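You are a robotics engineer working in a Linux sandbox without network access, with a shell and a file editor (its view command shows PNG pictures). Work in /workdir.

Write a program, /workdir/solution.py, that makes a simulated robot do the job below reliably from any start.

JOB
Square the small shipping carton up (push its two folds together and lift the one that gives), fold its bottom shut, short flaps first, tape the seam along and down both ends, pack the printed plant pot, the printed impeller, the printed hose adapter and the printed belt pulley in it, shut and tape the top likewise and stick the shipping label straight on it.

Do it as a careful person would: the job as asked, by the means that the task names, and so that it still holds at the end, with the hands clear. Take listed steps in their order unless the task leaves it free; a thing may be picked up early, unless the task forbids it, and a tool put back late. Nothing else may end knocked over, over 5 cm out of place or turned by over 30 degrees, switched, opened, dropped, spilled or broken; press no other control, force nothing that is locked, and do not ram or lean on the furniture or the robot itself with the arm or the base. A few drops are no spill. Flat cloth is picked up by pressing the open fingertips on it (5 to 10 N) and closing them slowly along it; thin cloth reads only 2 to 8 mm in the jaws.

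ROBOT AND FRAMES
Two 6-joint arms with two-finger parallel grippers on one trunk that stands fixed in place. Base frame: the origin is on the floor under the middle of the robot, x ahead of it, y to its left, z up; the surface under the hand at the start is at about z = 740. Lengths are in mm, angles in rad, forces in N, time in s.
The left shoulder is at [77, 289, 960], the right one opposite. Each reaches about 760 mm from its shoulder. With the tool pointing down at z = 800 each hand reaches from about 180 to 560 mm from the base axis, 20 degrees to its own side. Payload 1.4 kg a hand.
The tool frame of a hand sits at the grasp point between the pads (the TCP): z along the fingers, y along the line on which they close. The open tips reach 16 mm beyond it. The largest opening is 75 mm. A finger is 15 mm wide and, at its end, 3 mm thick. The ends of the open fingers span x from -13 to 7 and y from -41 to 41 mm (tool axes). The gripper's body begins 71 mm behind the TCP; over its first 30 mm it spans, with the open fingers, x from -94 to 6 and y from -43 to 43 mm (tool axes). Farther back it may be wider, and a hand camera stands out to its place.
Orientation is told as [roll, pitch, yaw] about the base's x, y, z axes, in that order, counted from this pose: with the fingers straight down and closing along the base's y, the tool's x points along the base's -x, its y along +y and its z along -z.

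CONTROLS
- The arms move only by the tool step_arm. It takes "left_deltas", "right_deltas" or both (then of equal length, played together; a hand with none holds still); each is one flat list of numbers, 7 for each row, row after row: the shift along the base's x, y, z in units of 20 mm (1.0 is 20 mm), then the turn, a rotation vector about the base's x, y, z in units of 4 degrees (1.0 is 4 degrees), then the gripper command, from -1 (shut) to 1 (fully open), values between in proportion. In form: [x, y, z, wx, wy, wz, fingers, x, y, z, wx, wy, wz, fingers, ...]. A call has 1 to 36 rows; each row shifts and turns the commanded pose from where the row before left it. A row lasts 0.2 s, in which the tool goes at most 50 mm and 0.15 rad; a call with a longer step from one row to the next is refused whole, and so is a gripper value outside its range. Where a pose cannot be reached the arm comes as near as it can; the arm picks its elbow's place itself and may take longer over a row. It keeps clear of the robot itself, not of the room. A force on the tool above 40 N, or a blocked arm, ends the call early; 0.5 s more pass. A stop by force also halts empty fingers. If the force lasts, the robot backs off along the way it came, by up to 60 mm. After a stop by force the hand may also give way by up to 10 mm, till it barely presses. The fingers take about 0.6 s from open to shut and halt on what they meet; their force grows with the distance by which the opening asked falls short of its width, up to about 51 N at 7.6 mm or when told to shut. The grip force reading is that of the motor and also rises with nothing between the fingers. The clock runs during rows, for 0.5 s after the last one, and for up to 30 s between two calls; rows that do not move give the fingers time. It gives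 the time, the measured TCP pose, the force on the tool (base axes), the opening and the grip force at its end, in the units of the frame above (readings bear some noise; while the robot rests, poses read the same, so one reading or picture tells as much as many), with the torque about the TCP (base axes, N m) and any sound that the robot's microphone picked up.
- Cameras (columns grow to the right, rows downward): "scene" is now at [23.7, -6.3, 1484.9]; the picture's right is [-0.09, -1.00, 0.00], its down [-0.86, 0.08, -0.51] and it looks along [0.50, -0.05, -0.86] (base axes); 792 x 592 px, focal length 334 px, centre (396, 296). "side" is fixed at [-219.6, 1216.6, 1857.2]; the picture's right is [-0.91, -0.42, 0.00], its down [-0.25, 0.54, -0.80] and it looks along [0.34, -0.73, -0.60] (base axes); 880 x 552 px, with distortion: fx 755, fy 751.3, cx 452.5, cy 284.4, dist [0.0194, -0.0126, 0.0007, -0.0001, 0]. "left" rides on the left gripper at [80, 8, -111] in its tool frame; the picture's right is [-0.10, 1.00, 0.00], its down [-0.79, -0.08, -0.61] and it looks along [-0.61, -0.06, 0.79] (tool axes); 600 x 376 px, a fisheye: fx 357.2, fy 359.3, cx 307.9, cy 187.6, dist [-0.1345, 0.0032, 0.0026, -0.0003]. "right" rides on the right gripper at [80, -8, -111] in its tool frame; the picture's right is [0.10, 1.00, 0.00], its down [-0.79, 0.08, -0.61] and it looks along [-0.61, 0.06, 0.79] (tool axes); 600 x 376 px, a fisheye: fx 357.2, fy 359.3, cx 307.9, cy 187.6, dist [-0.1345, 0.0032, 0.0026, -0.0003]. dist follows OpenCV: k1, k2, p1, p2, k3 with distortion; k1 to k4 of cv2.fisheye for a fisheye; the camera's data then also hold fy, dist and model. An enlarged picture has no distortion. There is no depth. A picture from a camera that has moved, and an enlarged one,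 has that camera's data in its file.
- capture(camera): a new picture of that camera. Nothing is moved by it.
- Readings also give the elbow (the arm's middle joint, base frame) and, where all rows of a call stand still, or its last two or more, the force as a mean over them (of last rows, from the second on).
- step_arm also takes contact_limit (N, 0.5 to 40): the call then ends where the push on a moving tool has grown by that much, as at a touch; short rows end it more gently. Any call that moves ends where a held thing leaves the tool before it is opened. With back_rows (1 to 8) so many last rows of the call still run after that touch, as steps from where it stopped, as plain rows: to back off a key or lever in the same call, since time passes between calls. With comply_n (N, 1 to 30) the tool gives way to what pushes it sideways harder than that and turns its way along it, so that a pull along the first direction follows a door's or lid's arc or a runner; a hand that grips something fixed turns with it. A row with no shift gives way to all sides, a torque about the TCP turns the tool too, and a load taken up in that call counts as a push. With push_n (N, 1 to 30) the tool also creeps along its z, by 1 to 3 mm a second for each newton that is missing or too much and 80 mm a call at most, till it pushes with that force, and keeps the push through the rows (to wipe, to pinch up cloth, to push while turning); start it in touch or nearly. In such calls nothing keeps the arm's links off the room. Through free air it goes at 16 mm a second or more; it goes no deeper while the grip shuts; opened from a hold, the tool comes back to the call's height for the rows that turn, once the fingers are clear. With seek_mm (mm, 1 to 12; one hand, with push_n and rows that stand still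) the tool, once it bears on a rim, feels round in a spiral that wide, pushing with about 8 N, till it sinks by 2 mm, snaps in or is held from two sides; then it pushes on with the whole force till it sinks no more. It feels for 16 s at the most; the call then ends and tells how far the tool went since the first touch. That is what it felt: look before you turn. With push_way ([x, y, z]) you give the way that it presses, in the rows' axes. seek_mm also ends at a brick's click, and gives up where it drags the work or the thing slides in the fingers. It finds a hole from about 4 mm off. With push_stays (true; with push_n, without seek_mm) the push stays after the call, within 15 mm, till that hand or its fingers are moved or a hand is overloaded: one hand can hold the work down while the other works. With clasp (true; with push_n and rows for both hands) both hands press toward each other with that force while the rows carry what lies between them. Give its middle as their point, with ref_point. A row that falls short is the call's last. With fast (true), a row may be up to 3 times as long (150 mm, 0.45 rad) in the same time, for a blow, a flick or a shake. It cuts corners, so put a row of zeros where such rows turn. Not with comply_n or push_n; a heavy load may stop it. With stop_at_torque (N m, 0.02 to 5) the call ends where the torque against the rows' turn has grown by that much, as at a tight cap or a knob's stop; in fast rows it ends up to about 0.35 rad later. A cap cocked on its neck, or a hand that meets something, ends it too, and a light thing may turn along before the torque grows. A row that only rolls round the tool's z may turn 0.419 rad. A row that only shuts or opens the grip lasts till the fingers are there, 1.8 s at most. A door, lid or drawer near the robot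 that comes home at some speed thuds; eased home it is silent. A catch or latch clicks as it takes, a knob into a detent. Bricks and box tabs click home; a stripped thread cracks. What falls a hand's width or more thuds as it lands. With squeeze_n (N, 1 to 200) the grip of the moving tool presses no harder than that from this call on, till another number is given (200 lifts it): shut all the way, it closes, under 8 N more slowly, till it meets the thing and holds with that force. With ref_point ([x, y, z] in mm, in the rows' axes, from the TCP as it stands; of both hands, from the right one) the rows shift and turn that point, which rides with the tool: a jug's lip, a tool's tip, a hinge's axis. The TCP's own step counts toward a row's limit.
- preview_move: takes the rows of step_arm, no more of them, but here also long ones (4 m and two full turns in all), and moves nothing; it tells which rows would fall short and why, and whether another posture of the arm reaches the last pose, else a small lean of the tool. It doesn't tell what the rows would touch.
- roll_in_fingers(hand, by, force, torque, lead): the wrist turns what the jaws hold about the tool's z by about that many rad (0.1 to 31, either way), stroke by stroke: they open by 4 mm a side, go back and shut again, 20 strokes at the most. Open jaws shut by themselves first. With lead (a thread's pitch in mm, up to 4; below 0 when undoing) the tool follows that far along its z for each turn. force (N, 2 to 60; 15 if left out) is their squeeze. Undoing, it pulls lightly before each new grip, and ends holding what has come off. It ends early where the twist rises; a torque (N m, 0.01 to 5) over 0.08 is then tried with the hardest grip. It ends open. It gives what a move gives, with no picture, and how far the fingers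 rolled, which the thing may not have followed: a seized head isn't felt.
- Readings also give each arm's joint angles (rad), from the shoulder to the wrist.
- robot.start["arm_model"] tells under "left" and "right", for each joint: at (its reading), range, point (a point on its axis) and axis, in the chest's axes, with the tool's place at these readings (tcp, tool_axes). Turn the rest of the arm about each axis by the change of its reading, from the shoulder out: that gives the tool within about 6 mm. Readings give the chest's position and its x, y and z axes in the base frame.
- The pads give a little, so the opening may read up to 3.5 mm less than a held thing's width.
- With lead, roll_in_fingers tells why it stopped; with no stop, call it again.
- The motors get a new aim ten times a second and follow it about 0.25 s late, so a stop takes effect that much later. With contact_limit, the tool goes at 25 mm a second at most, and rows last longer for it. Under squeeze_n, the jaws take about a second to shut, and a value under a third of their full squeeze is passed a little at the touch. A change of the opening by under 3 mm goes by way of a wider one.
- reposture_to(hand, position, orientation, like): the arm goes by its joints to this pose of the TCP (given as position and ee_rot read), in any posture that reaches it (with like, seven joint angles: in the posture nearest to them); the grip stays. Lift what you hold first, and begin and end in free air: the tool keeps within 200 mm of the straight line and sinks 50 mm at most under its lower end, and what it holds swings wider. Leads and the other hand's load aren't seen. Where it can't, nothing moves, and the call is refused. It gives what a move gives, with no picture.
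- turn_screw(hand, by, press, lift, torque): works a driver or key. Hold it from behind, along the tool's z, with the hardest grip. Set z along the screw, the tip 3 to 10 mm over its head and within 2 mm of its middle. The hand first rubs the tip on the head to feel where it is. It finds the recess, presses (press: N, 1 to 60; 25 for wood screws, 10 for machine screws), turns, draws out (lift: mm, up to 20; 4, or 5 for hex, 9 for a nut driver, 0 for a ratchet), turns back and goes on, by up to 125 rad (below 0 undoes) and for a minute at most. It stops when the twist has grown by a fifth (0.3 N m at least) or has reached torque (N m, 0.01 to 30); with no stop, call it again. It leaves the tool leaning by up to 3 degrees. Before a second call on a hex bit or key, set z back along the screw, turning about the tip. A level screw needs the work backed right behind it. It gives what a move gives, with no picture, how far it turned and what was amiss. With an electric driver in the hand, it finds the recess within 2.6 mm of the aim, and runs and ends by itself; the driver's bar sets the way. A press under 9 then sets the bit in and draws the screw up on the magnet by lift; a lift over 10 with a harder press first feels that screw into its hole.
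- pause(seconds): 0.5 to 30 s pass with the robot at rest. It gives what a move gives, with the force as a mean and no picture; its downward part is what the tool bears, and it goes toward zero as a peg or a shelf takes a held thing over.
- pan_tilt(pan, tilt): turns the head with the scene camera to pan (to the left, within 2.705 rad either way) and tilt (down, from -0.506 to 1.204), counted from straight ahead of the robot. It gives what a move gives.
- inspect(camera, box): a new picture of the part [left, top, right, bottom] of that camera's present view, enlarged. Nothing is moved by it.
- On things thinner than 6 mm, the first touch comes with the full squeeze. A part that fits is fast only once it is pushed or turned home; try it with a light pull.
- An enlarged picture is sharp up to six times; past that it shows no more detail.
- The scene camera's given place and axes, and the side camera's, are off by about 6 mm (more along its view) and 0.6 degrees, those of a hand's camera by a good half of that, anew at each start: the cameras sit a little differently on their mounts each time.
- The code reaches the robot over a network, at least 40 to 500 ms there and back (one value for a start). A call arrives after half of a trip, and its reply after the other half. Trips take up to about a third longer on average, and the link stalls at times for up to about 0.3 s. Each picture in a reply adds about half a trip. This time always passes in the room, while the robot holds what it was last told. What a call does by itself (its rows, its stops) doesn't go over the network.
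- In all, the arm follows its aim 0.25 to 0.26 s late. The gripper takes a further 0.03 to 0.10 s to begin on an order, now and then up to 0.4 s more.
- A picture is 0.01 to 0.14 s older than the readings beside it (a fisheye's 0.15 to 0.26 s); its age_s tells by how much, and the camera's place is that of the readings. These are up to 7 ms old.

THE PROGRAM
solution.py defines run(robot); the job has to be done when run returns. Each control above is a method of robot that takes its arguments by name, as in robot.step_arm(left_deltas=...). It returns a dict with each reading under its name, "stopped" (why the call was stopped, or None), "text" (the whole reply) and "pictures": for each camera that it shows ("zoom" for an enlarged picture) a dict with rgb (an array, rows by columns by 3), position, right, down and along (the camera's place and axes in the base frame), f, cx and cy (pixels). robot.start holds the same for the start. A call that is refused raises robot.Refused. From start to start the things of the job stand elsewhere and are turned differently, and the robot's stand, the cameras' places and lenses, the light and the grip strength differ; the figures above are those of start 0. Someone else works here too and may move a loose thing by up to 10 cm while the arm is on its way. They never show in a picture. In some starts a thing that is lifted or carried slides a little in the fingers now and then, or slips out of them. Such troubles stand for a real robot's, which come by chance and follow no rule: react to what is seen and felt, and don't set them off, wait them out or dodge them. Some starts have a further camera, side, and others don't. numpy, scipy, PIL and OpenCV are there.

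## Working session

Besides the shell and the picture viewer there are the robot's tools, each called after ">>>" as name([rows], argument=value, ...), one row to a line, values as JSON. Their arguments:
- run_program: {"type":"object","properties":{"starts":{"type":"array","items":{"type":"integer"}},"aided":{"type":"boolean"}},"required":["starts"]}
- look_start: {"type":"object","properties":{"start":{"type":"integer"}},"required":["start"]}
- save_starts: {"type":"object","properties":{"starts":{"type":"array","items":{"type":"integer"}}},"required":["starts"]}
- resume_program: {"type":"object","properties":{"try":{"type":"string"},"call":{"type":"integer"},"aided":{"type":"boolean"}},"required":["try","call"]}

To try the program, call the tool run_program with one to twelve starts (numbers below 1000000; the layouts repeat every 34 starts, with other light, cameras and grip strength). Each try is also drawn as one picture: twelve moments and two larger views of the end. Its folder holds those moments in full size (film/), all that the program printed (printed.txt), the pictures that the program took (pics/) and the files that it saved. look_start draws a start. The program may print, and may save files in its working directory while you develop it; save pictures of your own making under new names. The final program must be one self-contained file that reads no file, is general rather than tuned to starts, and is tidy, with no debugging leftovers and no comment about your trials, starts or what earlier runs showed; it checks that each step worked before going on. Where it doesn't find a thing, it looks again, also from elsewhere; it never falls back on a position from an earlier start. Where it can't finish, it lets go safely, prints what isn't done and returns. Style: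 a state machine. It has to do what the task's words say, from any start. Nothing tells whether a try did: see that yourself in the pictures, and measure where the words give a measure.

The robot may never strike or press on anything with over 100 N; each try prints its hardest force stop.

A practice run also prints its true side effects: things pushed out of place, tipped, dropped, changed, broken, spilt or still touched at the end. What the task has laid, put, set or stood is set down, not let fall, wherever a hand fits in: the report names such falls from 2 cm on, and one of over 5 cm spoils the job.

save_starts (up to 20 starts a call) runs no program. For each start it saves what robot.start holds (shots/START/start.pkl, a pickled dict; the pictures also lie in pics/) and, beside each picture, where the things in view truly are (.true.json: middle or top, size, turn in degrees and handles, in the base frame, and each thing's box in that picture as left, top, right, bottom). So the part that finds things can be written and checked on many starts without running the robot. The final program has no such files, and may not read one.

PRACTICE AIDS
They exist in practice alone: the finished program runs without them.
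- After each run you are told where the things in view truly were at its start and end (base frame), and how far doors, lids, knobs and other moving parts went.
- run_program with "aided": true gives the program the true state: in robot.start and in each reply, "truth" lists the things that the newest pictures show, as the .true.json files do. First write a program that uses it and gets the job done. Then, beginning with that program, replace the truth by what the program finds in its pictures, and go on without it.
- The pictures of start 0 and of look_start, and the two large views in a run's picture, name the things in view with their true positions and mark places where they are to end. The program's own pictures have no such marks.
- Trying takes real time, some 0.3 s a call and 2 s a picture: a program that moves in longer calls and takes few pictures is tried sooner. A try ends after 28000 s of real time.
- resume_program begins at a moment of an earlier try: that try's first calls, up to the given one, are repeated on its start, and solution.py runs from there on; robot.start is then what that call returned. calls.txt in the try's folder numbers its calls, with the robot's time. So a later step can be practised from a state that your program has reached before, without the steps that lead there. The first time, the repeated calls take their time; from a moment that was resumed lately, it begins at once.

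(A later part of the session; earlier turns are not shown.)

View /workdir/view/a.png

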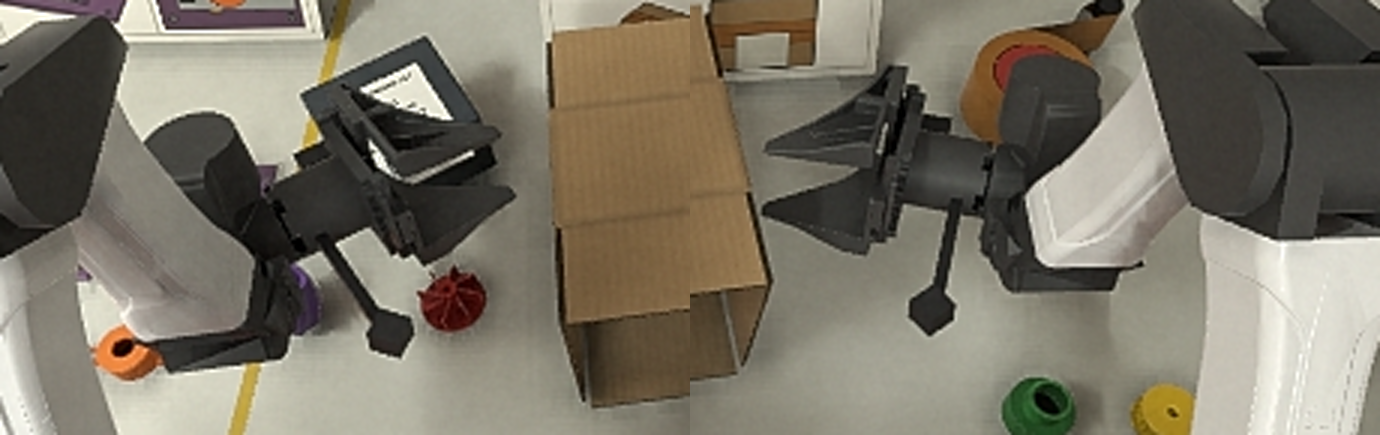

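```bash
cd /workdir; wc -l src/*.py dev/harness.py; cat src/00_geometry.py src/10_things.py
```

```text
  151 src/00_geometry.py
  126 src/10_things.py
  336 src/20_vision.py
  292 src/30_arms.py
  158 src/40_poses.py
  175 src/50_plan.py
  447 src/60_job.py
   86 dev/harness.py
 1771 total
"""Make up a shipping carton, pack four printed parts in it, seal it and label it.

The job is a state machine (class Job). Each state looks before it acts, checks its result and names the next state.
Lengths are in mm and forces in N; angles are in degrees, except joint angles and the robot's own readings.
"""
import math
from collections import namedtuple

import cv2
import numpy as np
from scipy.optimize import least_squares, minimize
from scipy.spatial.transform import Rotation

X, Y, Z = np.eye(3)
HANDS = ("left", "right")
SIDE = {"left": 1, "right": -1}
OTHER = {"left": "right", "right": "left"}
TABLE = 740.0


class Trouble(Exception):
    """A step did not work; the state machine may try it again."""


# ---------------------------------------------------------------- geometry

def vec(*values):
    return np.array(values[0] if len(values) == 1 else values, float)


def norm(v):
    return math.sqrt(float(np.dot(v, v)))


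def unit(v):
    return vec(v) / norm(v)


def level(v):
    return vec(v[0], v[1], 0)


def cross(a, b):
    return vec(a[1] * b[2] - a[2] * b[1], a[2] * b[0] - a[0] * b[2], a[0] * b[1] - a[1] * b[0])


def sin(angle):
    return math.sin(math.radians(angle))


def cos(angle):
    return math.cos(math.radians(angle))


def wrap(angle, period=360):
    return (angle + period / 2) % period - period / 2


def heading(angle):
    return vec(cos(angle), sin(angle), 0)


def azimuth(v):
    return math.degrees(math.atan2(v[1], v[0]))


def rot(axis, angle):
    x, y, z = unit(axis)
    k = vec([0, -z, y], [z, 0, -x], [-y, x, 0])
    return np.eye(3) + sin(angle) * k + (1 - cos(angle)) * k @ k


def turn_between(a, b):
    """The rotation vector, in degrees, that turns axes a into axes b."""
    return np.degrees(Rotation.from_matrix(b @ a.T).as_rotvec())


def axes(z, x):
    """Right-handed axes with the given z, and x as near to the given one as can be."""
    z = unit(z)
    x = unit(x - z * (x @ z))
    return np.column_stack([x, cross(z, x), z])


def leaning(way, tilt):
    """The direction that is tilted from straight down towards a level way."""
    return sin(tilt) * way - cos(tilt) * Z


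def steps(start, end, most):
    """Evenly spaced values after start, up to end, at most so far apart."""
    return np.linspace(start, end, max(1, math.ceil(abs(end - start) / most)) + 1)[1:]


def corners(low, high):
    return vec([(x, y, z) for x in (low[0], high[0]) for y in (low[1], high[1]) for z in (low[2], high[2])])


def ring(x, y, z, radius, count=20):
    angles = np.linspace(0, 2 * math.pi, count, endpoint=False)
    return np.column_stack([x + radius * np.cos(angles), y + radius * np.sin(angles), np.full(count, z)])


def drum(x, y, radius, bottom, top):
    return np.vstack([ring(x, y, bottom, radius), ring(x, y, top, radius)])


def beads(a, b, radius, count):
    """A row of spheres (x, y, z, radius) from a to b."""
    return np.column_stack([np.linspace(a, b, count), np.full(count, radius)])


class Spot(namedtuple("Spot", "x y yaw")):
    """A place and a heading on the table."""

    @property
    def origin(self):
        return vec(self.x, self.y, TABLE)

    @property
    def axes(self):
        c, s = cos(self.yaw), sin(self.yaw)
        return vec([c, -s, 0], [s, c, 0], [0, 0, 1])

    @property
    def along(self):
        return heading(self.yaw)

    @property
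    def across(self):
        """Square to the right of the heading: away from the robot, for a carton whose seam runs to the left."""
        return heading(self.yaw - 90)

    def at(self, along=0, across=0, height=0):
        return self.origin + along * self.along + across * self.across + height * Z

    def put(self, points):
        """Points (or spheres) of a thing's own frame, x along the heading and z up from the table, in the base frame."""
        placed = np.array(points, float)
        placed[..., :3] = self.origin + placed[..., :3] @ self.axes.T
        return placed

    def towards(self, other, share):
        return Spot(self.x + share * (other.x - self.x), self.y + share * (other.y - self.y),
                    self.yaw + share * wrap(other.yaw - self.yaw))

    def off(self, other):
        """The distance and the angle to another spot."""
        return math.hypot(other.x - self.x, other.y - self.y), abs(wrap(other.yaw - self.yaw))


# ---------------------------------------------------------------- the shapes of things, each in its own frame

class Box:
    """An obstacle: a box between two corners, in the frame of a spot, optionally leaning back."""

    def __init__(self, spot, low, high, lean=0):
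        self.axes = spot.axes @ rot(Y, lean)
        self.centre = spot.origin + self.axes @ (vec(low) + vec(high)) / 2
        self.half = (vec(high) - vec(low)) / 2

    def corners(self):
        return self.centre + corners(-self.half, self.half) @ self.axes.T


def clearance(spheres, boxes):
    """The least distance between the spheres and the boxes; negative where they overlap."""
    if not boxes:
        return 999.0
    local = (spheres[:, :3] - vec([b.centre for b in boxes])[:, None]) @ vec([b.axes for b in boxes])
    out = np.abs(local) - vec([b.half for b in boxes])[:, None]
    distance = np.sqrt((np.maximum(out, 0) ** 2).sum(2)) + np.minimum(out.max(2), 0)
    return float((distance - spheres[:, 3]).min())


def separation(a, b):
    """The least distance between two sets of spheres."""
    return float((np.sqrt(((a[:, None, :3] - b[:, :3]) ** 2).sum(2)) - a[:, None, 3] - b[:, 3]).min())


ORIGIN = Spot(0, 0, 0)
PLATE_BACK, PLATE_FRONT, PLATE_SIDE, PLATE_TOP = -72.6, 153.7, 408.2, 893.0
TRUNK = [Box(ORIGIN, (PLATE_BACK, -PLATE_SIDE, 85), (PLATE_FRONT, PLATE_SIDE, PLATE_TOP - TABLE)),
         Box(ORIGIN, (-70, -30, 0), (-10, 30, 700)), Box(ORIGIN, (-70, -70, 690), (50, 70, 850))]

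# A part is a stack of drums (radius, bottom, top); it is gripped with the fingertips at grip height.
Part = namedtuple("Part", "name colour hand drums grip")
POT = Part("plant pot", "purple", "left", ((20.5, 0, 8), (23, 8, 17), (25.5, 17, 40), (24, 40, 48)), 22)
IMPELLER = Part("impeller", "red", "left", ((27, 0, 4), (25, 4, 20), (8, 20, 26)), 3)
ADAPTER = Part("hose adapter", "green", "right", ((22.5, 0, 18), (25, 18, 22), (16, 22, 38)), 6)
PULLEY = Part("belt pulley", "yellow", "right", ((23, 0, 22),), 6)
PARTS = (IMPELLER, PULLEY, ADAPTER, POT)


def part_size(part):
    return max(d[0] for d in part.drums), part.drums[-1][2]


def part_box(part, spot):
    radius, height = part_size(part)
    return Box(spot, (-radius, -radius, 0), (radius, radius, height))


# The tape gun lies on its side, x towards its roller; its own frame has z = 0 in the middle of the tape's width.
GUN_HALF = 29.0
GUN_ROLL = drum(33, 11, 51, -23, 26)
GUN_HANDLE = corners((-149, -26, -16), (-25, -8, 13))
GUN_ROLLER = drum(140, -49, 11, -24, 24)
ROLLER = vec(142, -51, 0)
GUN_SPHERES = np.vstack([beads((-138, -17, 0), (-30, -17, 0), 18, 6), np.c_[ring(33, 11, 0, 24, 6), np.full(6, 34)],
                         [(100, -22, 0, 28), (140, -47, -14, 16), (140, -47, 14, 16)]])


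def gun_boxes(spot):
    return [Box(spot, (-153, -30, 0), (-20, -4, 48)), Box(spot, (-22, -47, 0), (90, 63, 60)),
            Box(spot, (90, -63, 0), (154, -5, 58))]


# The feeder's x points to the label's free end.
FEEDER = corners((-59, -60, 0), (59, 60, 75))
LABEL_LENGTH, LABEL_WIDTH, LABEL_HEIGHT, LABEL_AHEAD = 114.0, 76.0, 75.0, 26.0
LABEL = corners((-LABEL_LENGTH / 2, -LABEL_WIDTH / 2, 0), (LABEL_LENGTH / 2, LABEL_WIDTH / 2, 0))

# The instruction board leans back along its x; it is known by its brown pictures (to the left, up, radius).
BOARD_LEAN = 25
BOARD_PICTURES = ((148, 226, 28), (50, 228, 32), (-48, 228, 30), (-147, 228, 33), (148, 140, 35), (50, 142, 38),
                  (-49, 132, 34), (100, 52, 39), (-99, 50, 42))


def board_pictures(spot, grown=0):
    return [spot.put(ring(up, left, 0, radius + grown)[:, ::-1] @ rot(Y, BOARD_LEAN).T) for left, up, radius in BOARD_PICTURES]


def board_box(spot):
    return Box(spot, (0, -212, 0), (90, 212, 300), BOARD_LEAN)


# The carton's x runs along its seam. Flat, its spot is the middle of the lower long wall.
END, FLANK, WALL, FLAP = 113.0, 77.0, 104.0, 75.0
TUBE = WALL / 2 + FLAP
UPSIDE_DOWN, UPRIGHT = 181.0, 108.0       # the height of the shut upper face, standing on the open flaps or on the bottom
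FLAT_LOW, FLAT_HIGH, FLAT_SLOT = vec(-261, -TUBE, 0), vec(111, TUBE, 11), -42.0


def lying_shape(skew):
    """The carton on its long wall, with the end walls at an angle: 0 is flat and 90 is square."""
    top = vec(-150 * cos(skew), 0, max(150 * sin(skew) + 3, 11))
    low = corners((-END + 1, -TUBE, 0), (END - 1, TUBE, 0))[::2]
    return np.vstack([low, low + top])


def standing_shape(top, flaps=()):
    """The walls, and the upper flaps (left, right, near, far) folded in by their angles."""
    bodies = [corners((-END, -FLANK, 0), (END, FLANK, top - 3))]
    for angle, out, hinge, width in zip(flaps, (X, -X, Y, -Y), (END - 3, END - 3, FLANK, FLANK), (71, 71, 110, 110)):
        edge = hinge * out + (top - 4) * Z + width * np.outer((1, -1), cross(Z, out))
        bodies.append(np.vstack([edge, edge + FLAP * (cos(angle) * Z - sin(angle) * out)]))
    return bodies


def room_boxes(bench):
    """The walls, the door beside the bench, and the next job's things beyond the yellow line."""
    return [Box(bench, (-900, -1200, -200), (700, -1010, 900)), Box(bench, (-900, -1200, -200), (-80, -905, 900)),
            Box(bench, (630, -1200, -200), (800, 900, 900)), Box(bench, (70, 40, 0), (300, 150, 45)),
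            Box(bench, (50, 150, 0), (330, 700, 95)), Box(Spot(*bench.at(370, -220)[:2], bench.yaw), (0, -215, 0), (90, 215, 300), BOARD_LEAN)]


def table_box(bench):
    return Box(bench, (0, -1010, -40), (630, 900, 0))


def cloud(spot, low, high):
    """Points, as spheres of no size, that fill the lower and the upper face of a box."""
    x, y = (np.linspace(a, b, math.ceil((b - a) / 38) + 1) for a, b in zip(low[:2], high[:2]))
    return spot.put(np.stack(np.meshgrid(x, y, (low[2], high[2]), [0.]), -1).reshape(-1, 4))
```

```bash
cd /workdir; cat src/30_arms.py
```

```text
# ---------------------------------------------------------------- the arms

LOWEST = vec(-2.583, -1.536, .035, -1.536, .035, -2.059)
HIGHEST = vec(3.019, 2.059, 3.054, 1.536, 3.107, 2.059)
STIFFNESS = vec(80, 80, 80, 10, 10, 10)                     # N m per rad
UPPER_ARM, FOREARM, FOREARM_BEND = 264.0, math.hypot(245, 60), math.atan2(60, 245)
DOWN = np.diag([-1.0, 1.0, -1.0])
REST = np.radians([0, -30, 100, 35, 90, 0])
TIP = 16.0
SHUT, WIDE = 0.0, 75.0


class Aim(namedtuple("Aim", "position axes loads opening", defaults=((), None))):
    """Where the tool is to be, the (force, point) pairs that it is to exert there, and how far its fingers open."""

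    @property
    def tip(self):
        return self.position + TIP * self.axes[:, 2]

    def shifted(self, shift):
        return Aim(self.position + shift, self.axes, tuple((force, at + shift) for force, at in self.loads), self.opening)

    def back(self, distance):
        return self.free().shifted(-distance * self.axes[:, 2])

    def free(self):
        return self._replace(loads=())

    def pushing(self, force, at=None):
        return self._replace(loads=self.loads + ((force, self.tip if at is None else at),))

    def opened(self, opening):
        return self._replace(opening=opening)


def fingertip(point, tool, opening=None):
    return Aim(point - TIP * tool[:, 2], tool, (), opening)


# What a hand carries, in the tool's frame: spheres round it, its weight and where that acts.
Burden = namedtuple("Burden", "spheres weight centre")


def joints(hand, aim):
    """The joint angles for an aim, and how far it lies inside the arm's reach, roughly in mm."""
    side, x, z = SIDE[hand], aim.axes[:, 0], aim.axes[:, 2]
    wrist = aim.position - 166.3 * z - 44 * x - (60, 300 * side, 960)
    swing = math.atan2(wrist[1], wrist[0])
    out = vec(math.cos(swing), math.sin(swing), 0)
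    yaw = math.asin(max(-1.0, min(1.0, z[1] * out[0] - z[0] * out[1])))
    pitch = (math.atan2(-z[2], z @ out) + math.pi / 2) % (2 * math.pi) - math.pi / 2
    ahead, up = wrist @ out - 20 - 74 * math.cos(pitch), wrist[2] + 74 * math.sin(pitch)
    span = math.hypot(ahead, up)
    bend = math.acos(max(-1.0, min(1.0, (span ** 2 - UPPER_ARM ** 2 - FOREARM ** 2) / (2 * UPPER_ARM * FOREARM))))
    shoulder = math.atan2(ahead, up) - math.atan2(FOREARM * math.sin(bend), UPPER_ARM + FOREARM * math.cos(bend))
    elbow = bend + FOREARM_BEND
    under = -math.sin(pitch) * out - math.cos(pitch) * Z
    roll = math.atan2(x @ cross(z, under), x @ under)
    q = vec(-side * swing, shoulder, elbow, pitch - shoulder - elbow + math.pi / 2, math.pi / 2 + side * yaw, -side * roll)
    return q, min(200 * min((q - LOWEST).min(), (HIGHEST - q).min()), UPPER_ARM + FOREARM - span)


def links(hand, q):
    """The tool's pose at joint angles, with a point on each joint's axis, those axes, and the forearm's start."""
    side = SIDE[hand]
    out = vec(math.cos(q[0]), -side * math.sin(q[0]), 0)
    left = vec(-out[1], out[0], 0)
    fore, pitch = q[1] + q[2] - math.pi / 2, q[1] + q[2] + q[3] - math.pi / 2
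    base = vec(60, 300 * side, 960)
    shoulder = base + 20 * out
    elbow = shoulder + UPPER_ARM * (math.sin(q[1]) * out + math.cos(q[1]) * Z)
    forward, over = math.cos(fore) * out - math.sin(fore) * Z, math.sin(fore) * out + math.cos(fore) * Z
    knuckle = elbow + 245 * forward + 60 * over
    straight, up = math.cos(pitch) * out - math.sin(pitch) * Z, math.sin(pitch) * out + math.cos(pitch) * Z
    wrist = knuckle + 74 * straight
    yaw, roll = side * (q[4] - math.pi / 2), -side * q[5]
    z = math.cos(yaw) * straight + math.sin(yaw) * left
    y = math.cos(yaw) * left - math.sin(yaw) * straight
    x, y = math.sin(roll) * y - math.cos(roll) * up, math.cos(roll) * y + math.sin(roll) * up
    tool = Aim(wrist + 166.3 * z + 44 * x, np.column_stack([x, y, z]))
    points, turns = vec(base, shoulder, elbow, knuckle, wrist, wrist), vec(-side * Z, left, left, left, side * up, -side * z)
    return tool, points, turns, elbow + 50 * forward + 60 * over


def hand_spheres(opening):
    fingers = [(x, side * (opening / 2 + y), z, r) for side in (1, -1) for x, y, z, r in
               ((-3, 0, 8, 8), (-12, 2, -12, 13), (-8, 8, -45, 15), (-40, 8, -42, 15), (-72, 8, -62, 16))]
    return np.vstack([beads((-44, 0, -166), (-44, 0, -105), 32, 3), beads((10, 0, -110), (62, 0, -112), 10, 4), [(80, 0, -113, 22)],
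                      [(x, y, -86, 23) for x in (-75, -44, -12) for y in (-24, 24)], fingers])


def arm_spheres(hand, q, opening=SHUT, burden=None):
    """Spheres round an arm, from the shoulder out, its hand and what that carries."""
    tool, (_, shoulder, elbow, knuckle, wrist, _), turns, forearm = links(hand, q)
    share = np.arange(6)[:, None] / 5
    centres = np.vstack([shoulder + share[1:] * (elbow - shoulder), forearm + share * (knuckle - forearm),
                         (knuckle + wrist) / 2, wrist, wrist + 50 * SIDE[hand] * turns[4]])
    held = HAND_SPHERES[round(opening / 5)]
    held = held.copy() if burden is None else np.vstack([held, burden.spheres])
    held[:, :3] = tool.position + held[:, :3] @ tool.axes.T
    return np.vstack([np.column_stack([centres, ARM_RADII]), held])


ARM_RADII = vec([36, 36, 36, 40, 42] + [38] * 6 + [40, 33, 34])
HAND_SPHERES = [hand_spheres(opening) for opening in range(0, 80, 5)]


def command_for(hand, aim, burden=None):
    """The pose to command so that the soft joints, giving way to the loads, bring the tool to the aim."""
    loads = aim.loads + (((burden.weight * Z, aim.position + aim.axes @ burden.centre),) if burden else ())
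    if not loads:
        return aim
    q = joints(hand, aim)[0]
    nominal, points, turns, _ = links(hand, q)
    torques = sum((np.cross(at - points, force) * turns).sum(1) for force, at in loads) / 1000
    bent = links(hand, q + torques / STIFFNESS)[0]
    return Aim(aim.position + bent.position - nominal.position, bent.axes)


def find_route(start, goal, room, wanted=28):
    """Joint angles that lead from start to goal, by two growing trees; room(q) is the clearance there."""
    ends = [(q, room(q) - 3) for q in (start, goal)]

    def is_free(a, b):
        count = math.ceil(np.abs(b - a).max() / .045) + 1
        for share in sorted(np.linspace(0, 1, count), key=lambda s: abs(s - .5)):
            q = a + share * (b - a)
            if room(q) < min(wanted, *(spare + 60 * np.abs(q - end).max() for end, spare in ends)):
                return False
        return True

    if is_free(start, goal):
        return [goal]
    random = np.random.default_rng(1)
    trees = [[[start]], [[goal]]]
    for attempt in range(1500):
        grown, other = trees[attempt % 2], trees[1 - attempt % 2]
        target = start + random.random() * (goal - start) + random.normal(size=6) * .6 * min(1.5, .4 + attempt / 100) - vec(0, .3, 0, 0, 0, 0)
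        target = np.clip(target, LOWEST + vec(1.2, .4, .5, .1, .3, .05), HIGHEST - vec(1.6, .3, .4, .1, .3, .05))
        branch = min(grown, key=lambda path: norm(path[-1] - target))
        target = branch[-1] + (target - branch[-1]) * min(1, .7 / norm(target - branch[-1]))
        if not is_free(branch[-1], target):
            continue
        grown.append(branch + [target])
        meeting = min(other, key=lambda path: norm(path[-1] - target))
        if is_free(target, meeting[-1]):
            path = (grown[-1] + meeting[::-1])[::1 if attempt % 2 == 0 else -1]
            short = [start]
            while len(path) > 1:
                path = path[next(i for i in range(len(path) - 1, 0, -1) if i == 1 or is_free(path[0], path[i])):]
                short.append(path[0])
            return short[1:]
    return None


class Arms:
    """Moves the two arms and keeps track of what they were last told."""

    def __init__(self, robot):
        self.robot = robot
        self.reading = robot.start
        self.burden = dict.fromkeys(HANDS)
        self.opening = {hand: self.width(hand) for hand in HANDS}
        self.aim = {hand: self.pose(hand) for hand in HANDS}
        self.command = dict(self.aim)
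        self.sounds = []

    def pose(self, hand):
        return Aim(vec(self.reading[hand + "_position"]), Rotation.from_euler("xyz", self.reading[hand + "_ee_rot"]).as_matrix() @ DOWN)

    def width(self, hand):
        return float(self.reading[hand + "_gripper_width"])

    def spheres(self, hand):
        return arm_spheres(hand, joints(hand, self.pose(hand))[0], max(0, min(WIDE, self.width(hand))), self.burden[hand])

    def note(self, reply):
        self.reading = reply
        self.sounds += [line for line in reply["text"].splitlines() if line.startswith("heard")]

    def pause(self, seconds):
        self.note(self.robot.pause(seconds=seconds))

    def move(self, speed=25, turn=7, squeeze=None, **ways):
        """Plays aims (one or a list for each hand) together, at so many mm and degrees a row at the most."""
        ways = {hand: way if isinstance(way, list) else [way] for hand, way in ways.items()}
        rows = {hand: [] for hand in ways}
        for aims in zip(*ways.values()):
            deltas = {}
            for hand, aim in zip(ways, aims):
                before, after = self.command[hand], command_for(hand, aim, self.burden[hand])
                deltas[hand] = (after.position - before.position, turn_between(before.axes, after.axes))
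                self.aim[hand], self.command[hand] = aim, after
                self.opening[hand] = self.opening[hand] if aim.opening is None else aim.opening
            count = max(1, *(math.ceil(max(norm(shift) / speed, norm(angle) / turn)) for shift, angle in deltas.values()))
            for hand, (shift, angle) in deltas.items():
                rows[hand] += [[*shift / count / 20, *angle / count / 4, self.opening[hand] / WIDE * 2 - 1]] * count
        options = {"squeeze_n": squeeze} if squeeze else {}
        for first in range(0, len(next(iter(rows.values()))), 36):
            try:
                self.note(self.robot.step_arm(**{hand + "_deltas": [float(v) for row in rows[hand][first:first + 36] for v in row]
                                                 for hand in ways}, **options))
                fault = self.reading["stopped"] or ("out of reach" in self.reading["text"] and "a pose was out of reach")
            except self.robot.Refused as refusal:
                fault = str(refusal)
            if fault:
                for hand in ways:
                    self.aim[hand] = self.command[hand] = self.pose(hand)
                raise Trouble(f"the move ended early: {fault}")

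    def fingers(self, hand, opening, squeeze=200):
        """Opens or shuts the fingers and gives their width."""
        self.move(squeeze=squeeze, **{hand: self.aim[hand].opened(opening)})
        return self.width(hand)

    def beyond(self, hand, aim, point=None):
        """How far a point that rides with the tool, by default its tip, is from where the aim puts it."""
        point, pose = aim.tip if point is None else point, self.pose(hand)
        return pose.position + pose.axes @ aim.axes.T @ (point - aim.position) - point

    def touch(self, most=30, **feelers):
        """Feels along a way from an aim, for each hand (aim, way[, point]), till the tool bears on something.

        The command leads by 10 mm, and a tool that does not follow it is in touch. Gives how far along the way that is.
        """
        depths = dict.fromkeys(feelers, 0.0)
        for _ in range(8):
            self.move(6, **{hand: aim.free().shifted((depths[hand] + 10) * way) for hand, (aim, way, *_) in feelers.items()})
            found = {hand: self.beyond(hand, aim, *point) @ way for hand, (aim, way, *point) in feelers.items()}
            if all(abs(found[hand] - depths[hand]) < 2.5 for hand in feelers):
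                return found
            if max(found.values()) > most:
                break
            depths = found
        raise Trouble("nothing was felt where it should be")

    def settle(self, hand):
        """Takes out what the tool, in free air, has come to rest off its aim."""
        aim = self.aim[hand]
        error = aim.position - self.pose(hand).position
        if norm(error) > 2:
            self.move(**{hand: aim.shifted(.8 * error)})

    def travel(self, obstacles, speed=36, **goals):
        """Brings hands to their aims through free air, round the obstacles and each other."""
        here = {hand: joints(hand, self.pose(hand))[0] for hand in HANDS}
        ways = {}
        for hand, goal in goals.items():
            q, spare = joints(hand, goal)
            if spare < 0:
                raise Trouble(f"the {hand} hand cannot reach {goal.position.round()}")
            other = OTHER[hand]
            beside = arm_spheres(other, here[other], self.opening[other], self.burden[other])

            def room(angles):
                spheres = arm_spheres(hand, angles, WIDE if goal.opening else self.opening[hand], self.burden[hand])
                wrist = spheres[12]
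                return min(clearance(spheres, obstacles + TRUNK), separation(spheres, beside) - 20,
                           math.hypot(wrist[0] - 60, wrist[1] - 300 * SIDE[hand]) - 70 if wrist[0] > 0 else -1)

            route = find_route(np.clip(here[hand], LOWEST, HIGHEST), q, room)
            if route is None:
                raise Trouble(f"no way found for the {hand} arm")
            ways[hand], here[hand] = self.spread(hand, [here[hand]] + route, speed), q
        if len(ways) == 2:
            count = max(map(len, ways.values()))
            both = {hand: way + way[-1:] * (count - len(way)) for hand, way in ways.items()}
            shapes = [[arm_spheres(hand, q, WIDE, self.burden[hand]) for q in both[hand]] for hand in HANDS]
            turns = [both] if min(map(separation, *shapes)) > 50 else [{hand: way} for hand, way in ways.items()]
        else:
            turns = [ways]
        for together in turns:
            self.move(48, 8.4, **{hand: [links(hand, q)[0].opened(goals[hand].opening) for q in way[:-1]] + [goals[hand]]
                                  for hand, way in together.items()})

    @staticmethod
    def spread(hand, route, speed):
        """One set of joint angles a row along a route, slower at its corners and ends."""
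        rows = []
        for a, b in zip(route, route[1:]):
            poses = [links(hand, q)[0] for q in np.linspace(a, b, 9)]
            count = 8 * max(max(norm(p.position - o.position) / speed, norm(turn_between(o.axes, p.axes)) / (speed / 4.7))
                            for o, p in zip(poses, poses[1:]))
            pace = np.r_[.5, np.ones(max(0, math.ceil(count - 1))), .5]
            rows += [a + share * (b - a) for share in np.cumsum(pace) / pace.sum()]
        return rows


def rest_aim(hand):
    return links(hand, REST)[0]
```

```bash
cd /workdir; cat src/40_poses.py src/50_plan.py
```

```text
# ---------------------------------------------------------------- the poses of each manoeuvre

SQUARE_ON, ASLANT = 90.0, 135.0           # the seam's heading for two-handed work, and for taping


def outward(hand, point):
    """The level direction from a shoulder to a point."""
    return unit(level(point - (60, 300 * SIDE[hand], 0)))


def from_above(hand, point, tilt, roll=0, opening=None):
    """The fingertips at a point, with the tool leaning away from its shoulder."""
    way = outward(hand, point)
    return fingertip(point, axes(leaning(way, tilt), -way) @ rot(Z, roll), opening)


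def drag_aim(hand, flat, height):
    point = flat.at(70 if hand == "left" else -190, 0, height)
    return from_above(hand, point, float(np.clip((norm(level(point - (60, 300 * SIDE[hand], 0))) - 330) / 6, 5, 45)), 0, SHUT)


def pin_aim(flat, across, height):
    """The left fingertips, which slip in between the near flaps and hold the lower one down."""
    way = heading(flat.yaw - 107)
    return fingertip(flat.at(-20, across, height), axes(leaning(way, 33), cross(Z, way)), SHUT)


def hold_aim(flat, height):
    """The right fingertips on the far flaps, opposite the left ones."""
    return from_above("right", flat.at(-10, 92, height), 30, 0, SHUT)


def fold_aim(flat, angle, radius=None, height=3):
    """The right fingertips on the fold that gives, with the end wall raised to an angle."""
    radius = 150 - min(30, angle / 2) if radius is None else radius
    lean = .3 + .25 * float(np.clip((angle - 60) / 40, 0, 1))
    tool = axes(.1 * flat.across + lean * flat.along - (1.02 - .4 * lean) * Z, -flat.across)
    return fingertip(flat.at(-112 - radius * cos(angle), -30, height + radius * sin(angle)), tool, SHUT)


# A quarter turn about the seam's direction, near side up. From the middle of the walls, as the carton is before it:
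# how far it reaches down and away from the robot, and where the fingertips go (away, up). Then how far the tools
# dip at first, and how much they point along the seam at first and at last.
Quarter = namedtuple("Quarter", "below beyond axle dip slants")
STAND_UP = Quarter(FLANK, TUBE, (-10, 36), 22, (62, 56))
LAY_DOWN = Quarter(TUBE, FLANK, (-28, 8), 27, (56, 50))
SET_UPRIGHT = Quarter(FLANK, WALL / 2 + 3, (-30, 34), 24, (56, 46))


def clasp_aim(hand, carton, quarter, share, lift=0, gap=0, force=0):
    """Both open fingertips on an end wall, part of the way through a quarter turn."""
    inward, turn = -SIDE[hand] * carton.along, rot(carton.along, 90 * share)
    slant = np.interp(share, (0, 1), quarter.slants)
    tool = turn @ axes(cos(slant) * leaning(carton.across, 90 - quarter.dip) + sin(slant) * inward, inward)
    height = quarter.beyond * sin(90 * share) + quarter.below * cos(90 * share) + lift
    point = carton.at(SIDE[hand] * (END + gap), 0, height) + turn @ (quarter.axle[0] * carton.across + quarter.axle[1] * Z)
    return fingertip(point, tool, 60).pushing(force * inward)


def carry_aim(hand, carton, lift=0, gap=0, force=0):
    """The shut fingertips high on an end wall, to turn the carton about the vertical."""
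    inward = -SIDE[hand] * carton.along
    point = carton.at(SIDE[hand] * (END + gap), 0, UPSIDE_DOWN - 30 + lift)
    if hand == "left":
        tool = axes(.7 * inward + .15 * carton.across - Z, -carton.across - inward)
    else:
        tool = axes(.6 * inward + .85 * outward(hand, point) - Z, inward)
    return fingertip(point, tool, SHUT).pushing(force * inward)


def short_flap_aim(hand, carton, top, angle, gap=0, force=0, radius=50):
    out = SIDE[hand] * carton.along
    up_the_flap, off_the_flap = cos(angle) * Z - sin(angle) * out, cos(angle) * out + sin(angle) * Z
    point = carton.at(SIDE[hand] * 108.5, 0, top - 8) + radius * up_the_flap + (6 + gap) * off_the_flap
    tilt = float(np.interp(angle, (0, 75, 115, 165), (50, 25, 25, 8)))
    return fingertip(point, axes(leaning(-out, tilt), out), SHUT).pushing(-force * off_the_flap)


def pinch_aim(carton, top, angle=0, lift=0, down=0, opening=None):
    """The left fingers round the end of the far long flap, which is folded in by an angle."""
    t, n = carton.along, carton.across
    up_the_flap = cos(angle) * Z - sin(angle) * n
    tool = axes(-sin(62) * t - cos(62) * up_the_flap, cos(62) * t - sin(62) * up_the_flap)
    aim = Aim(carton.at(80, 74.5, top - 4 + lift) + 50 * up_the_flap, tool, (), opening)
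    return aim.pushing(-down * Z, carton.at(30))


def near_flap_aim(carton, top, angle, gap=0, force=0):
    n = carton.across
    up_the_flap, off_the_flap = cos(angle) * Z + sin(angle) * n, sin(angle) * Z - cos(angle) * n
    point = carton.at(-25, -74.5, top - 4) + 58 * up_the_flap + (4 + gap) * off_the_flap
    return fingertip(point, axes(leaning(n, 55 - angle / 3), -n), SHUT).pushing(-force * off_the_flap)


def straddle_aim(carton, height, force=0, opening=None, along=70, across=0):
    """The left fingertips, one on each long flap."""
    return fingertip(carton.at(along, across, height), axes(leaning(-carton.along, 27), -Z), opening).pushing(-force * Z)


def steady_aim(carton, top, force=0):
    """The left fingertips on the far edge of the top, clear of the tape gun at the left end."""
    way = heading(carton.yaw - 215)
    return fingertip(carton.at(50, 58, top), axes(leaning(way, 55), -way) @ rot(Z, -20), SHUT).pushing(-force * Z)


# A grip on the tape gun's handle: the tool's pose in the gun's frame. The gun is fetched by the plain one and
# works by the reversed one, with the hand's camera towards the roll.
PLAIN_GRIP = Aim(vec(-80, -17, -4), DOWN)
REVERSED_GRIP = Aim(vec(-42, -17, -4), axes(leaning(X, 10), X))


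def gun_grip_aim(gun, grip, lift=0, opening=None):
    return Aim(gun.put(grip.position + (GUN_HALF + lift) * Z), gun.axes @ grip.axes, (), opening)


def gun_burden(grip):
    spheres = np.column_stack([(GUN_SPHERES[:, :3] - grip.position) @ grip.axes, GUN_SPHERES[:, 3]])
    return Burden(spheres, 5.5, (vec(25, -5, -3) - grip.position) @ grip.axes)


def roller_aim(carton, grip, along, height, pitch, force=np.zeros(3), across=0):
    """The hand's pose that puts the roller's axis square across the seam; at pitch 0 the gun points straight down."""
    t = carton.along
    x, y = leaning(-t, pitch), -leaning(t, 90 - pitch)
    gun = np.column_stack([x, y, cross(x, y)])
    point = carton.at(along, across, height)
    return Aim(point + gun @ (grip.position - ROLLER), gun @ grip.axes).pushing(force, point)


def part_aim(part, spot, way, tilt, height=0, opening=None):
    """The fingers round a part, the tool leaning along a way with its camera trailing."""
    return Aim(spot.at(0, 0, height + part.grip + TIP * cos(tilt)), axes(leaning(way, tilt), -way), (), opening)


def part_burden(part, tilt):
    radius, height = part_size(part)
    down = vec(sin(tilt), 0, cos(tilt))
    return Burden(np.r_[down * (part.grip + TIP * cos(tilt) - height / 2), radius + 3][None], 0, np.zeros(3))


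TILTS = (8, 20, 35, 47)                   # at more than the last, the hand's camera would meet the table

# Where each part goes in the carton (along, across), and how far the tool leans so that the hand fits in.
SLOTS = {IMPELLER: (-71, 17, 34), PULLEY: (73, -17, 35), ADAPTER: (28, 16, 15), POT: (-21, -16, 11)}


def slot_aim(part, carton, height, along=None):
    slot, across, tilt = SLOTS[part]
    spot = Spot(*carton.at(slot if along is None else along, across)[:2], 0)
    return part_aim(part, spot, -SIDE[part.hand] * carton.along, tilt, height)


def label_aim(label, height, skew, tilt, depth=13, opening=None):
    """The left fingers above and below the label's free end, coming at it from an angle to its length."""
    way = heading(label.yaw + 180 + skew)
    return fingertip(label.at(LABEL_LENGTH / 2, 0, height) + depth * way, axes(leaning(way, 90 - tilt), cross(Z, way)), opening)


# ---------------------------------------------------------------- where to work

class Sweep:
    """The room that some poses take up, with the carton's or the gun's own, and how near they come to the arms' limits."""

    def __init__(self, poses, *clouds):
        self.reach, spheres = 999, []
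        for hand, aim, *burden in poses:
            q, spare = joints(hand, aim)
            self.reach = min(self.reach, spare)
            spheres.append(arm_spheres(hand, q, aim.opening or SHUT, *burden))
        self.spheres = np.vstack(spheres + list(clouds))

    def cost(self, obstacles, room=22):
        return shortfall(self.reach, 35) + shortfall(clearance(self.spheres, TRUNK), 14) + shortfall(clearance(self.spheres, obstacles), room)


def shortfall(value, wanted):
    return max(0, wanted - value) ** 2


def cheapest(cost, candidates):
    costs = [cost(candidate) for candidate in candidates]
    return candidates[int(np.argmin(costs))], min(costs)


def squaring_sweep(flat):
    poses = [("left", pin_aim(flat, -140, 0))] + [("right", fold_aim(flat, angle)) for angle in (30, 90, 135)]
    poses += [("right", fold_aim(flat, 0, 163)), ("right", hold_aim(flat, 5))] + [(hand, clasp_aim(hand, flat, STAND_UP, 0, 0, 20)) for hand in HANDS]
    leaning_wall = [cloud(flat, (END + rise, -TUBE, rise), (END + rise, TUBE, rise)) for rise in (25, 50, 75, 105)]
    return Sweep(poses, cloud(flat, FLAT_LOW, FLAT_HIGH), *leaning_wall)


def square_on_sweep(carton):
    poses = [("left", pinch_aim(carton, top, opening=50).back(back)) for top in (UPRIGHT, UPSIDE_DOWN) for back in (0, 60)]
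    for hand in HANDS:
        poses += [(hand, clasp_aim(hand, carton, quarter, share, lift, gap)) for quarter in (STAND_UP, LAY_DOWN, SET_UPRIGHT)
                  for share, lift, gap in ((0, 0, 22), (.25, 15, 0), (1, 15, 0), (1, 0, 22))]
        poses += [(hand, short_flap_aim(hand, carton, UPSIDE_DOWN, angle)) for angle in (0, 160)]
    return Sweep(poses, cloud(carton, (-END, -TUBE, 0), (END, TUBE, 2 * FLANK)))


def taping_sweep(carton):
    poses = [(hand, carry_aim(hand, carton, 20, 22)) for hand in HANDS]
    for top in (UPRIGHT, UPSIDE_DOWN):
        poses += [("left", pinch_aim(carton, top, 66)), ("left", straddle_aim(carton, top + 70)), ("left", steady_aim(carton, top))]
        poses += [("right", roller_aim(carton, REVERSED_GRIP, along, top + up, pitch), gun_burden(REVERSED_GRIP))
                  for along, up, pitch in ((-145, -50, -15), (-135, 20, -15), (98, 7, 15), (124, -50, 52), (150, 40, 40))]
    return Sweep(poses, cloud(carton, (-END, -FLANK, 0), (END, FLANK, UPSIDE_DOWN)))


def gun_sweep(gun, grips):
    poses = [("right", gun_grip_aim(gun, grip, lift, 56)) for grip in grips for lift in (0, 70)]
    return Sweep(poses, gun.put(GUN_SPHERES + vec(0, 0, GUN_HALF, 0)))


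def part_sweep(hand, part, spot, way, tilt):
    aim = part_aim(part, spot, way, tilt, opening=WIDE)
    return Sweep([(hand, aim), (hand, aim.shifted(70 * Z))])


def best_grasp(hand, part, spot, tilts, obstacles):
    """The way and tilt for picking up a part, and what they cost."""
    natural = azimuth(outward(hand, spot.origin))

    def cost(choice):
        return part_sweep(hand, part, spot, heading(natural + choice[0]), choice[1]).cost(obstacles, 16) + (choice[0] / 20) ** 2 + choice[1] / 5

    (turn, tilt), least = cheapest(cost, [(turn, tilt) for turn in range(-105, 106, 15) for tilt in tilts])
    return heading(natural + turn), tilt, least


class Plan:
    """Spots for squaring the carton, for two-handed work, for taping, and for laying the gun down in between."""

    def __init__(self, scene):
        self.scene = scene
        self.fixed = scene.fixed_boxes()
        self.parts = [part_box(part, spot) for part, spot in scene.parts.items()]
        home = gun_boxes(scene.gun)
        self.square_on = self.station(square_on_sweep, SQUARE_ON, Spot(425, 0, 0), FLANK + 15, self.fixed + home)
        self.taping = self.station(taping_sweep, ASLANT, Spot(450, -80, 0), 130, self.fixed)
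        self.squaring = self.station(squaring_sweep, SQUARE_ON, scene.carton, 135, self.fixed + home)
        if self.squaring_cost(scene.carton) < self.squaring_cost(self.squaring) + 60:
            self.squaring = scene.carton
        self.later = np.vstack([square_on_sweep(self.square_on).spheres, taping_sweep(self.taping).spheres])
        self.parking = self.parking_spot()

    def inland(self, point):
        """How far a point lies behind the table's front edge."""
        return (point - self.scene.bench.origin) @ self.scene.bench.along

    def in_the_way(self, spheres, room=14):
        return sum(120 for box in self.parts if clearance(spheres, [box]) < room)

    def station_cost(self, sweep_of, spot, inland, obstacles):
        sweep = sweep_of(spot)
        return sweep.cost(obstacles) + self.in_the_way(sweep.spheres) + 3 * shortfall(self.inland(spot.origin), inland)

    def squaring_cost(self, flat):
        return self.station_cost(squaring_sweep, flat, 135, self.fixed + gun_boxes(self.scene.gun)) + shortfall(8, abs(wrap(flat.yaw - SQUARE_ON)))

    def station(self, sweep_of, yaw, liked, inland, obstacles):
        def cost(spot):
            return self.station_cost(sweep_of, spot, inland, obstacles) + (spot.off(liked)[0] / 12) ** 2

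        best = cheapest(cost, [Spot(x, y, yaw) for x in range(390, 520, 30) for y in range(-180, 121, 40)])[0]
        return cheapest(cost, [Spot(best.x + x, best.y + y, yaw) for x in range(-20, 21, 8) for y in (-20, 0, 20)])[0]

    def parking_cost(self, gun):
        if min(self.inland(gun.at(along)) for along in (-130, 130)) < 25 or clearance(gun.put(GUN_SPHERES + vec(0, 0, GUN_HALF, 0)), self.fixed) < 5:
            return 1e6
        sweep = gun_sweep(gun, (PLAIN_GRIP, REVERSED_GRIP))
        carton = Box(self.taping, (-END, -FLANK, 0), (END, FLANK, UPSIDE_DOWN))
        return sweep.cost(self.fixed + [carton]) + self.in_the_way(sweep.spheres, 28) + shortfall(clearance(self.later, gun_boxes(gun)), 22)

    def parking_spot(self):
        spots = [Spot(x, y, yaw) for x in range(260, 621, 45) for y in range(-540, -259, 45) for yaw in (*range(-130, -50, 15), *range(45, 125, 15))]
        best = cheapest(self.parking_cost, spots)[0]
        return cheapest(self.parking_cost, [Spot(best.x + x, best.y + y, best.yaw + yaw) for x in range(-24, 25, 12)
                                            for y in range(-24, 25, 12) for yaw in (-7, 0, 7)])[0]

    def busy(self):
        """Spheres for all the room that the work will need."""
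        flat = self.scene.carton
        dragged = [cloud(flat.towards(self.squaring, share), FLAT_LOW, FLAT_HIGH) for share in np.linspace(0, 1, 6)]
        turned = [cloud(self.square_on.towards(self.taping, share), (-END, -FLANK, 0), (END, FLANK, 10)) for share in (.3, .6)]
        return np.vstack([self.later, squaring_sweep(self.squaring).spheres, *dragged, *turned,
                          gun_sweep(self.parking, (PLAIN_GRIP, REVERSED_GRIP)).spheres, gun_sweep(self.scene.gun, (PLAIN_GRIP,)).spheres])

    def part_cost(self, part, spot, busy):
        """How badly a part at a spot hinders the work, or is out of reach when its turn comes."""
        others = [part_box(other, at) for other, at in self.scene.parts.items() if other != part]
        carton = Box(self.square_on, (-END - 35, -FLANK, 0), (END + 35, FLANK, UPSIDE_DOWN))
        grasp = best_grasp(part.hand, part, spot, (SLOTS[part][2],), self.fixed + others + gun_boxes(self.parking) + [carton])[2]
        return grasp + 4 * shortfall(clearance(busy, [part_box(part, spot)]), 16)

    def better_spot(self, part):
        """The hand that should move a part before the work begins, and to which spot; that is None where it can stay."""
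        busy, spot, bench = self.busy(), self.scene.parts[part], self.scene.bench
        present = self.part_cost(part, spot, busy)
        if present < 200:
            return part.hand, None
        now = self.scene.boxes(without=part)
        grasps = {hand: best_grasp(hand, part, spot, TILTS, now) for hand in HANDS}
        hand = min(HANDS, key=lambda side: grasps[side][2] + 400 * (side != part.hand))
        spots = [Spot(*bench.at(ahead, right)[:2], 0) for ahead in range(42, 400, 28) for right in range(20, 960, 28)]
        spots = [s for s in spots if clearance(np.r_[s.at(0, 0, 20), 27][None], now) > 22
                 and all(190 < norm(level(s.origin - (60, 300 * SIDE[side], 0))) < (560 if side == part.hand else 645) for side in (hand, part.hand))]
        spots = sorted(spots, key=lambda s: 4 * shortfall(clearance(busy, [part_box(part, s)]), 25) + s.off(spot)[0] / 10)[:25]
        if not spots:
            return hand, None
        best, cost = cheapest(lambda s: self.part_cost(part, s, busy) + best_grasp(hand, part, s, grasps[hand][1:2], now)[2] + s.off(spot)[0] / 10, spots)
        return hand, best if cost < present - 40 else None


class Scene:
    """Where the things are, as last seen or left."""

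    def __init__(self):
        self.bench = self.board = self.feeder = self.gun = self.carton = None
        self.carton_size = (FLAT_LOW, FLAT_HIGH)
        self.parts = {}

    def fixed_boxes(self):
        boxes = room_boxes(self.bench) if self.bench else []
        boxes += [board_box(self.board)] if self.board else []
        return boxes + ([Box(self.feeder, (-59, -60, 0), (59, 60, 76))] if self.feeder else [])

    def boxes(self, without=None):
        boxes = self.fixed_boxes() + [part_box(part, spot) for part, spot in self.parts.items() if part != without]
        boxes += gun_boxes(self.gun) if self.gun and without != "gun" else []
        return boxes + ([Box(self.carton, *self.carton_size)] if self.carton and without != "carton" else [])
```

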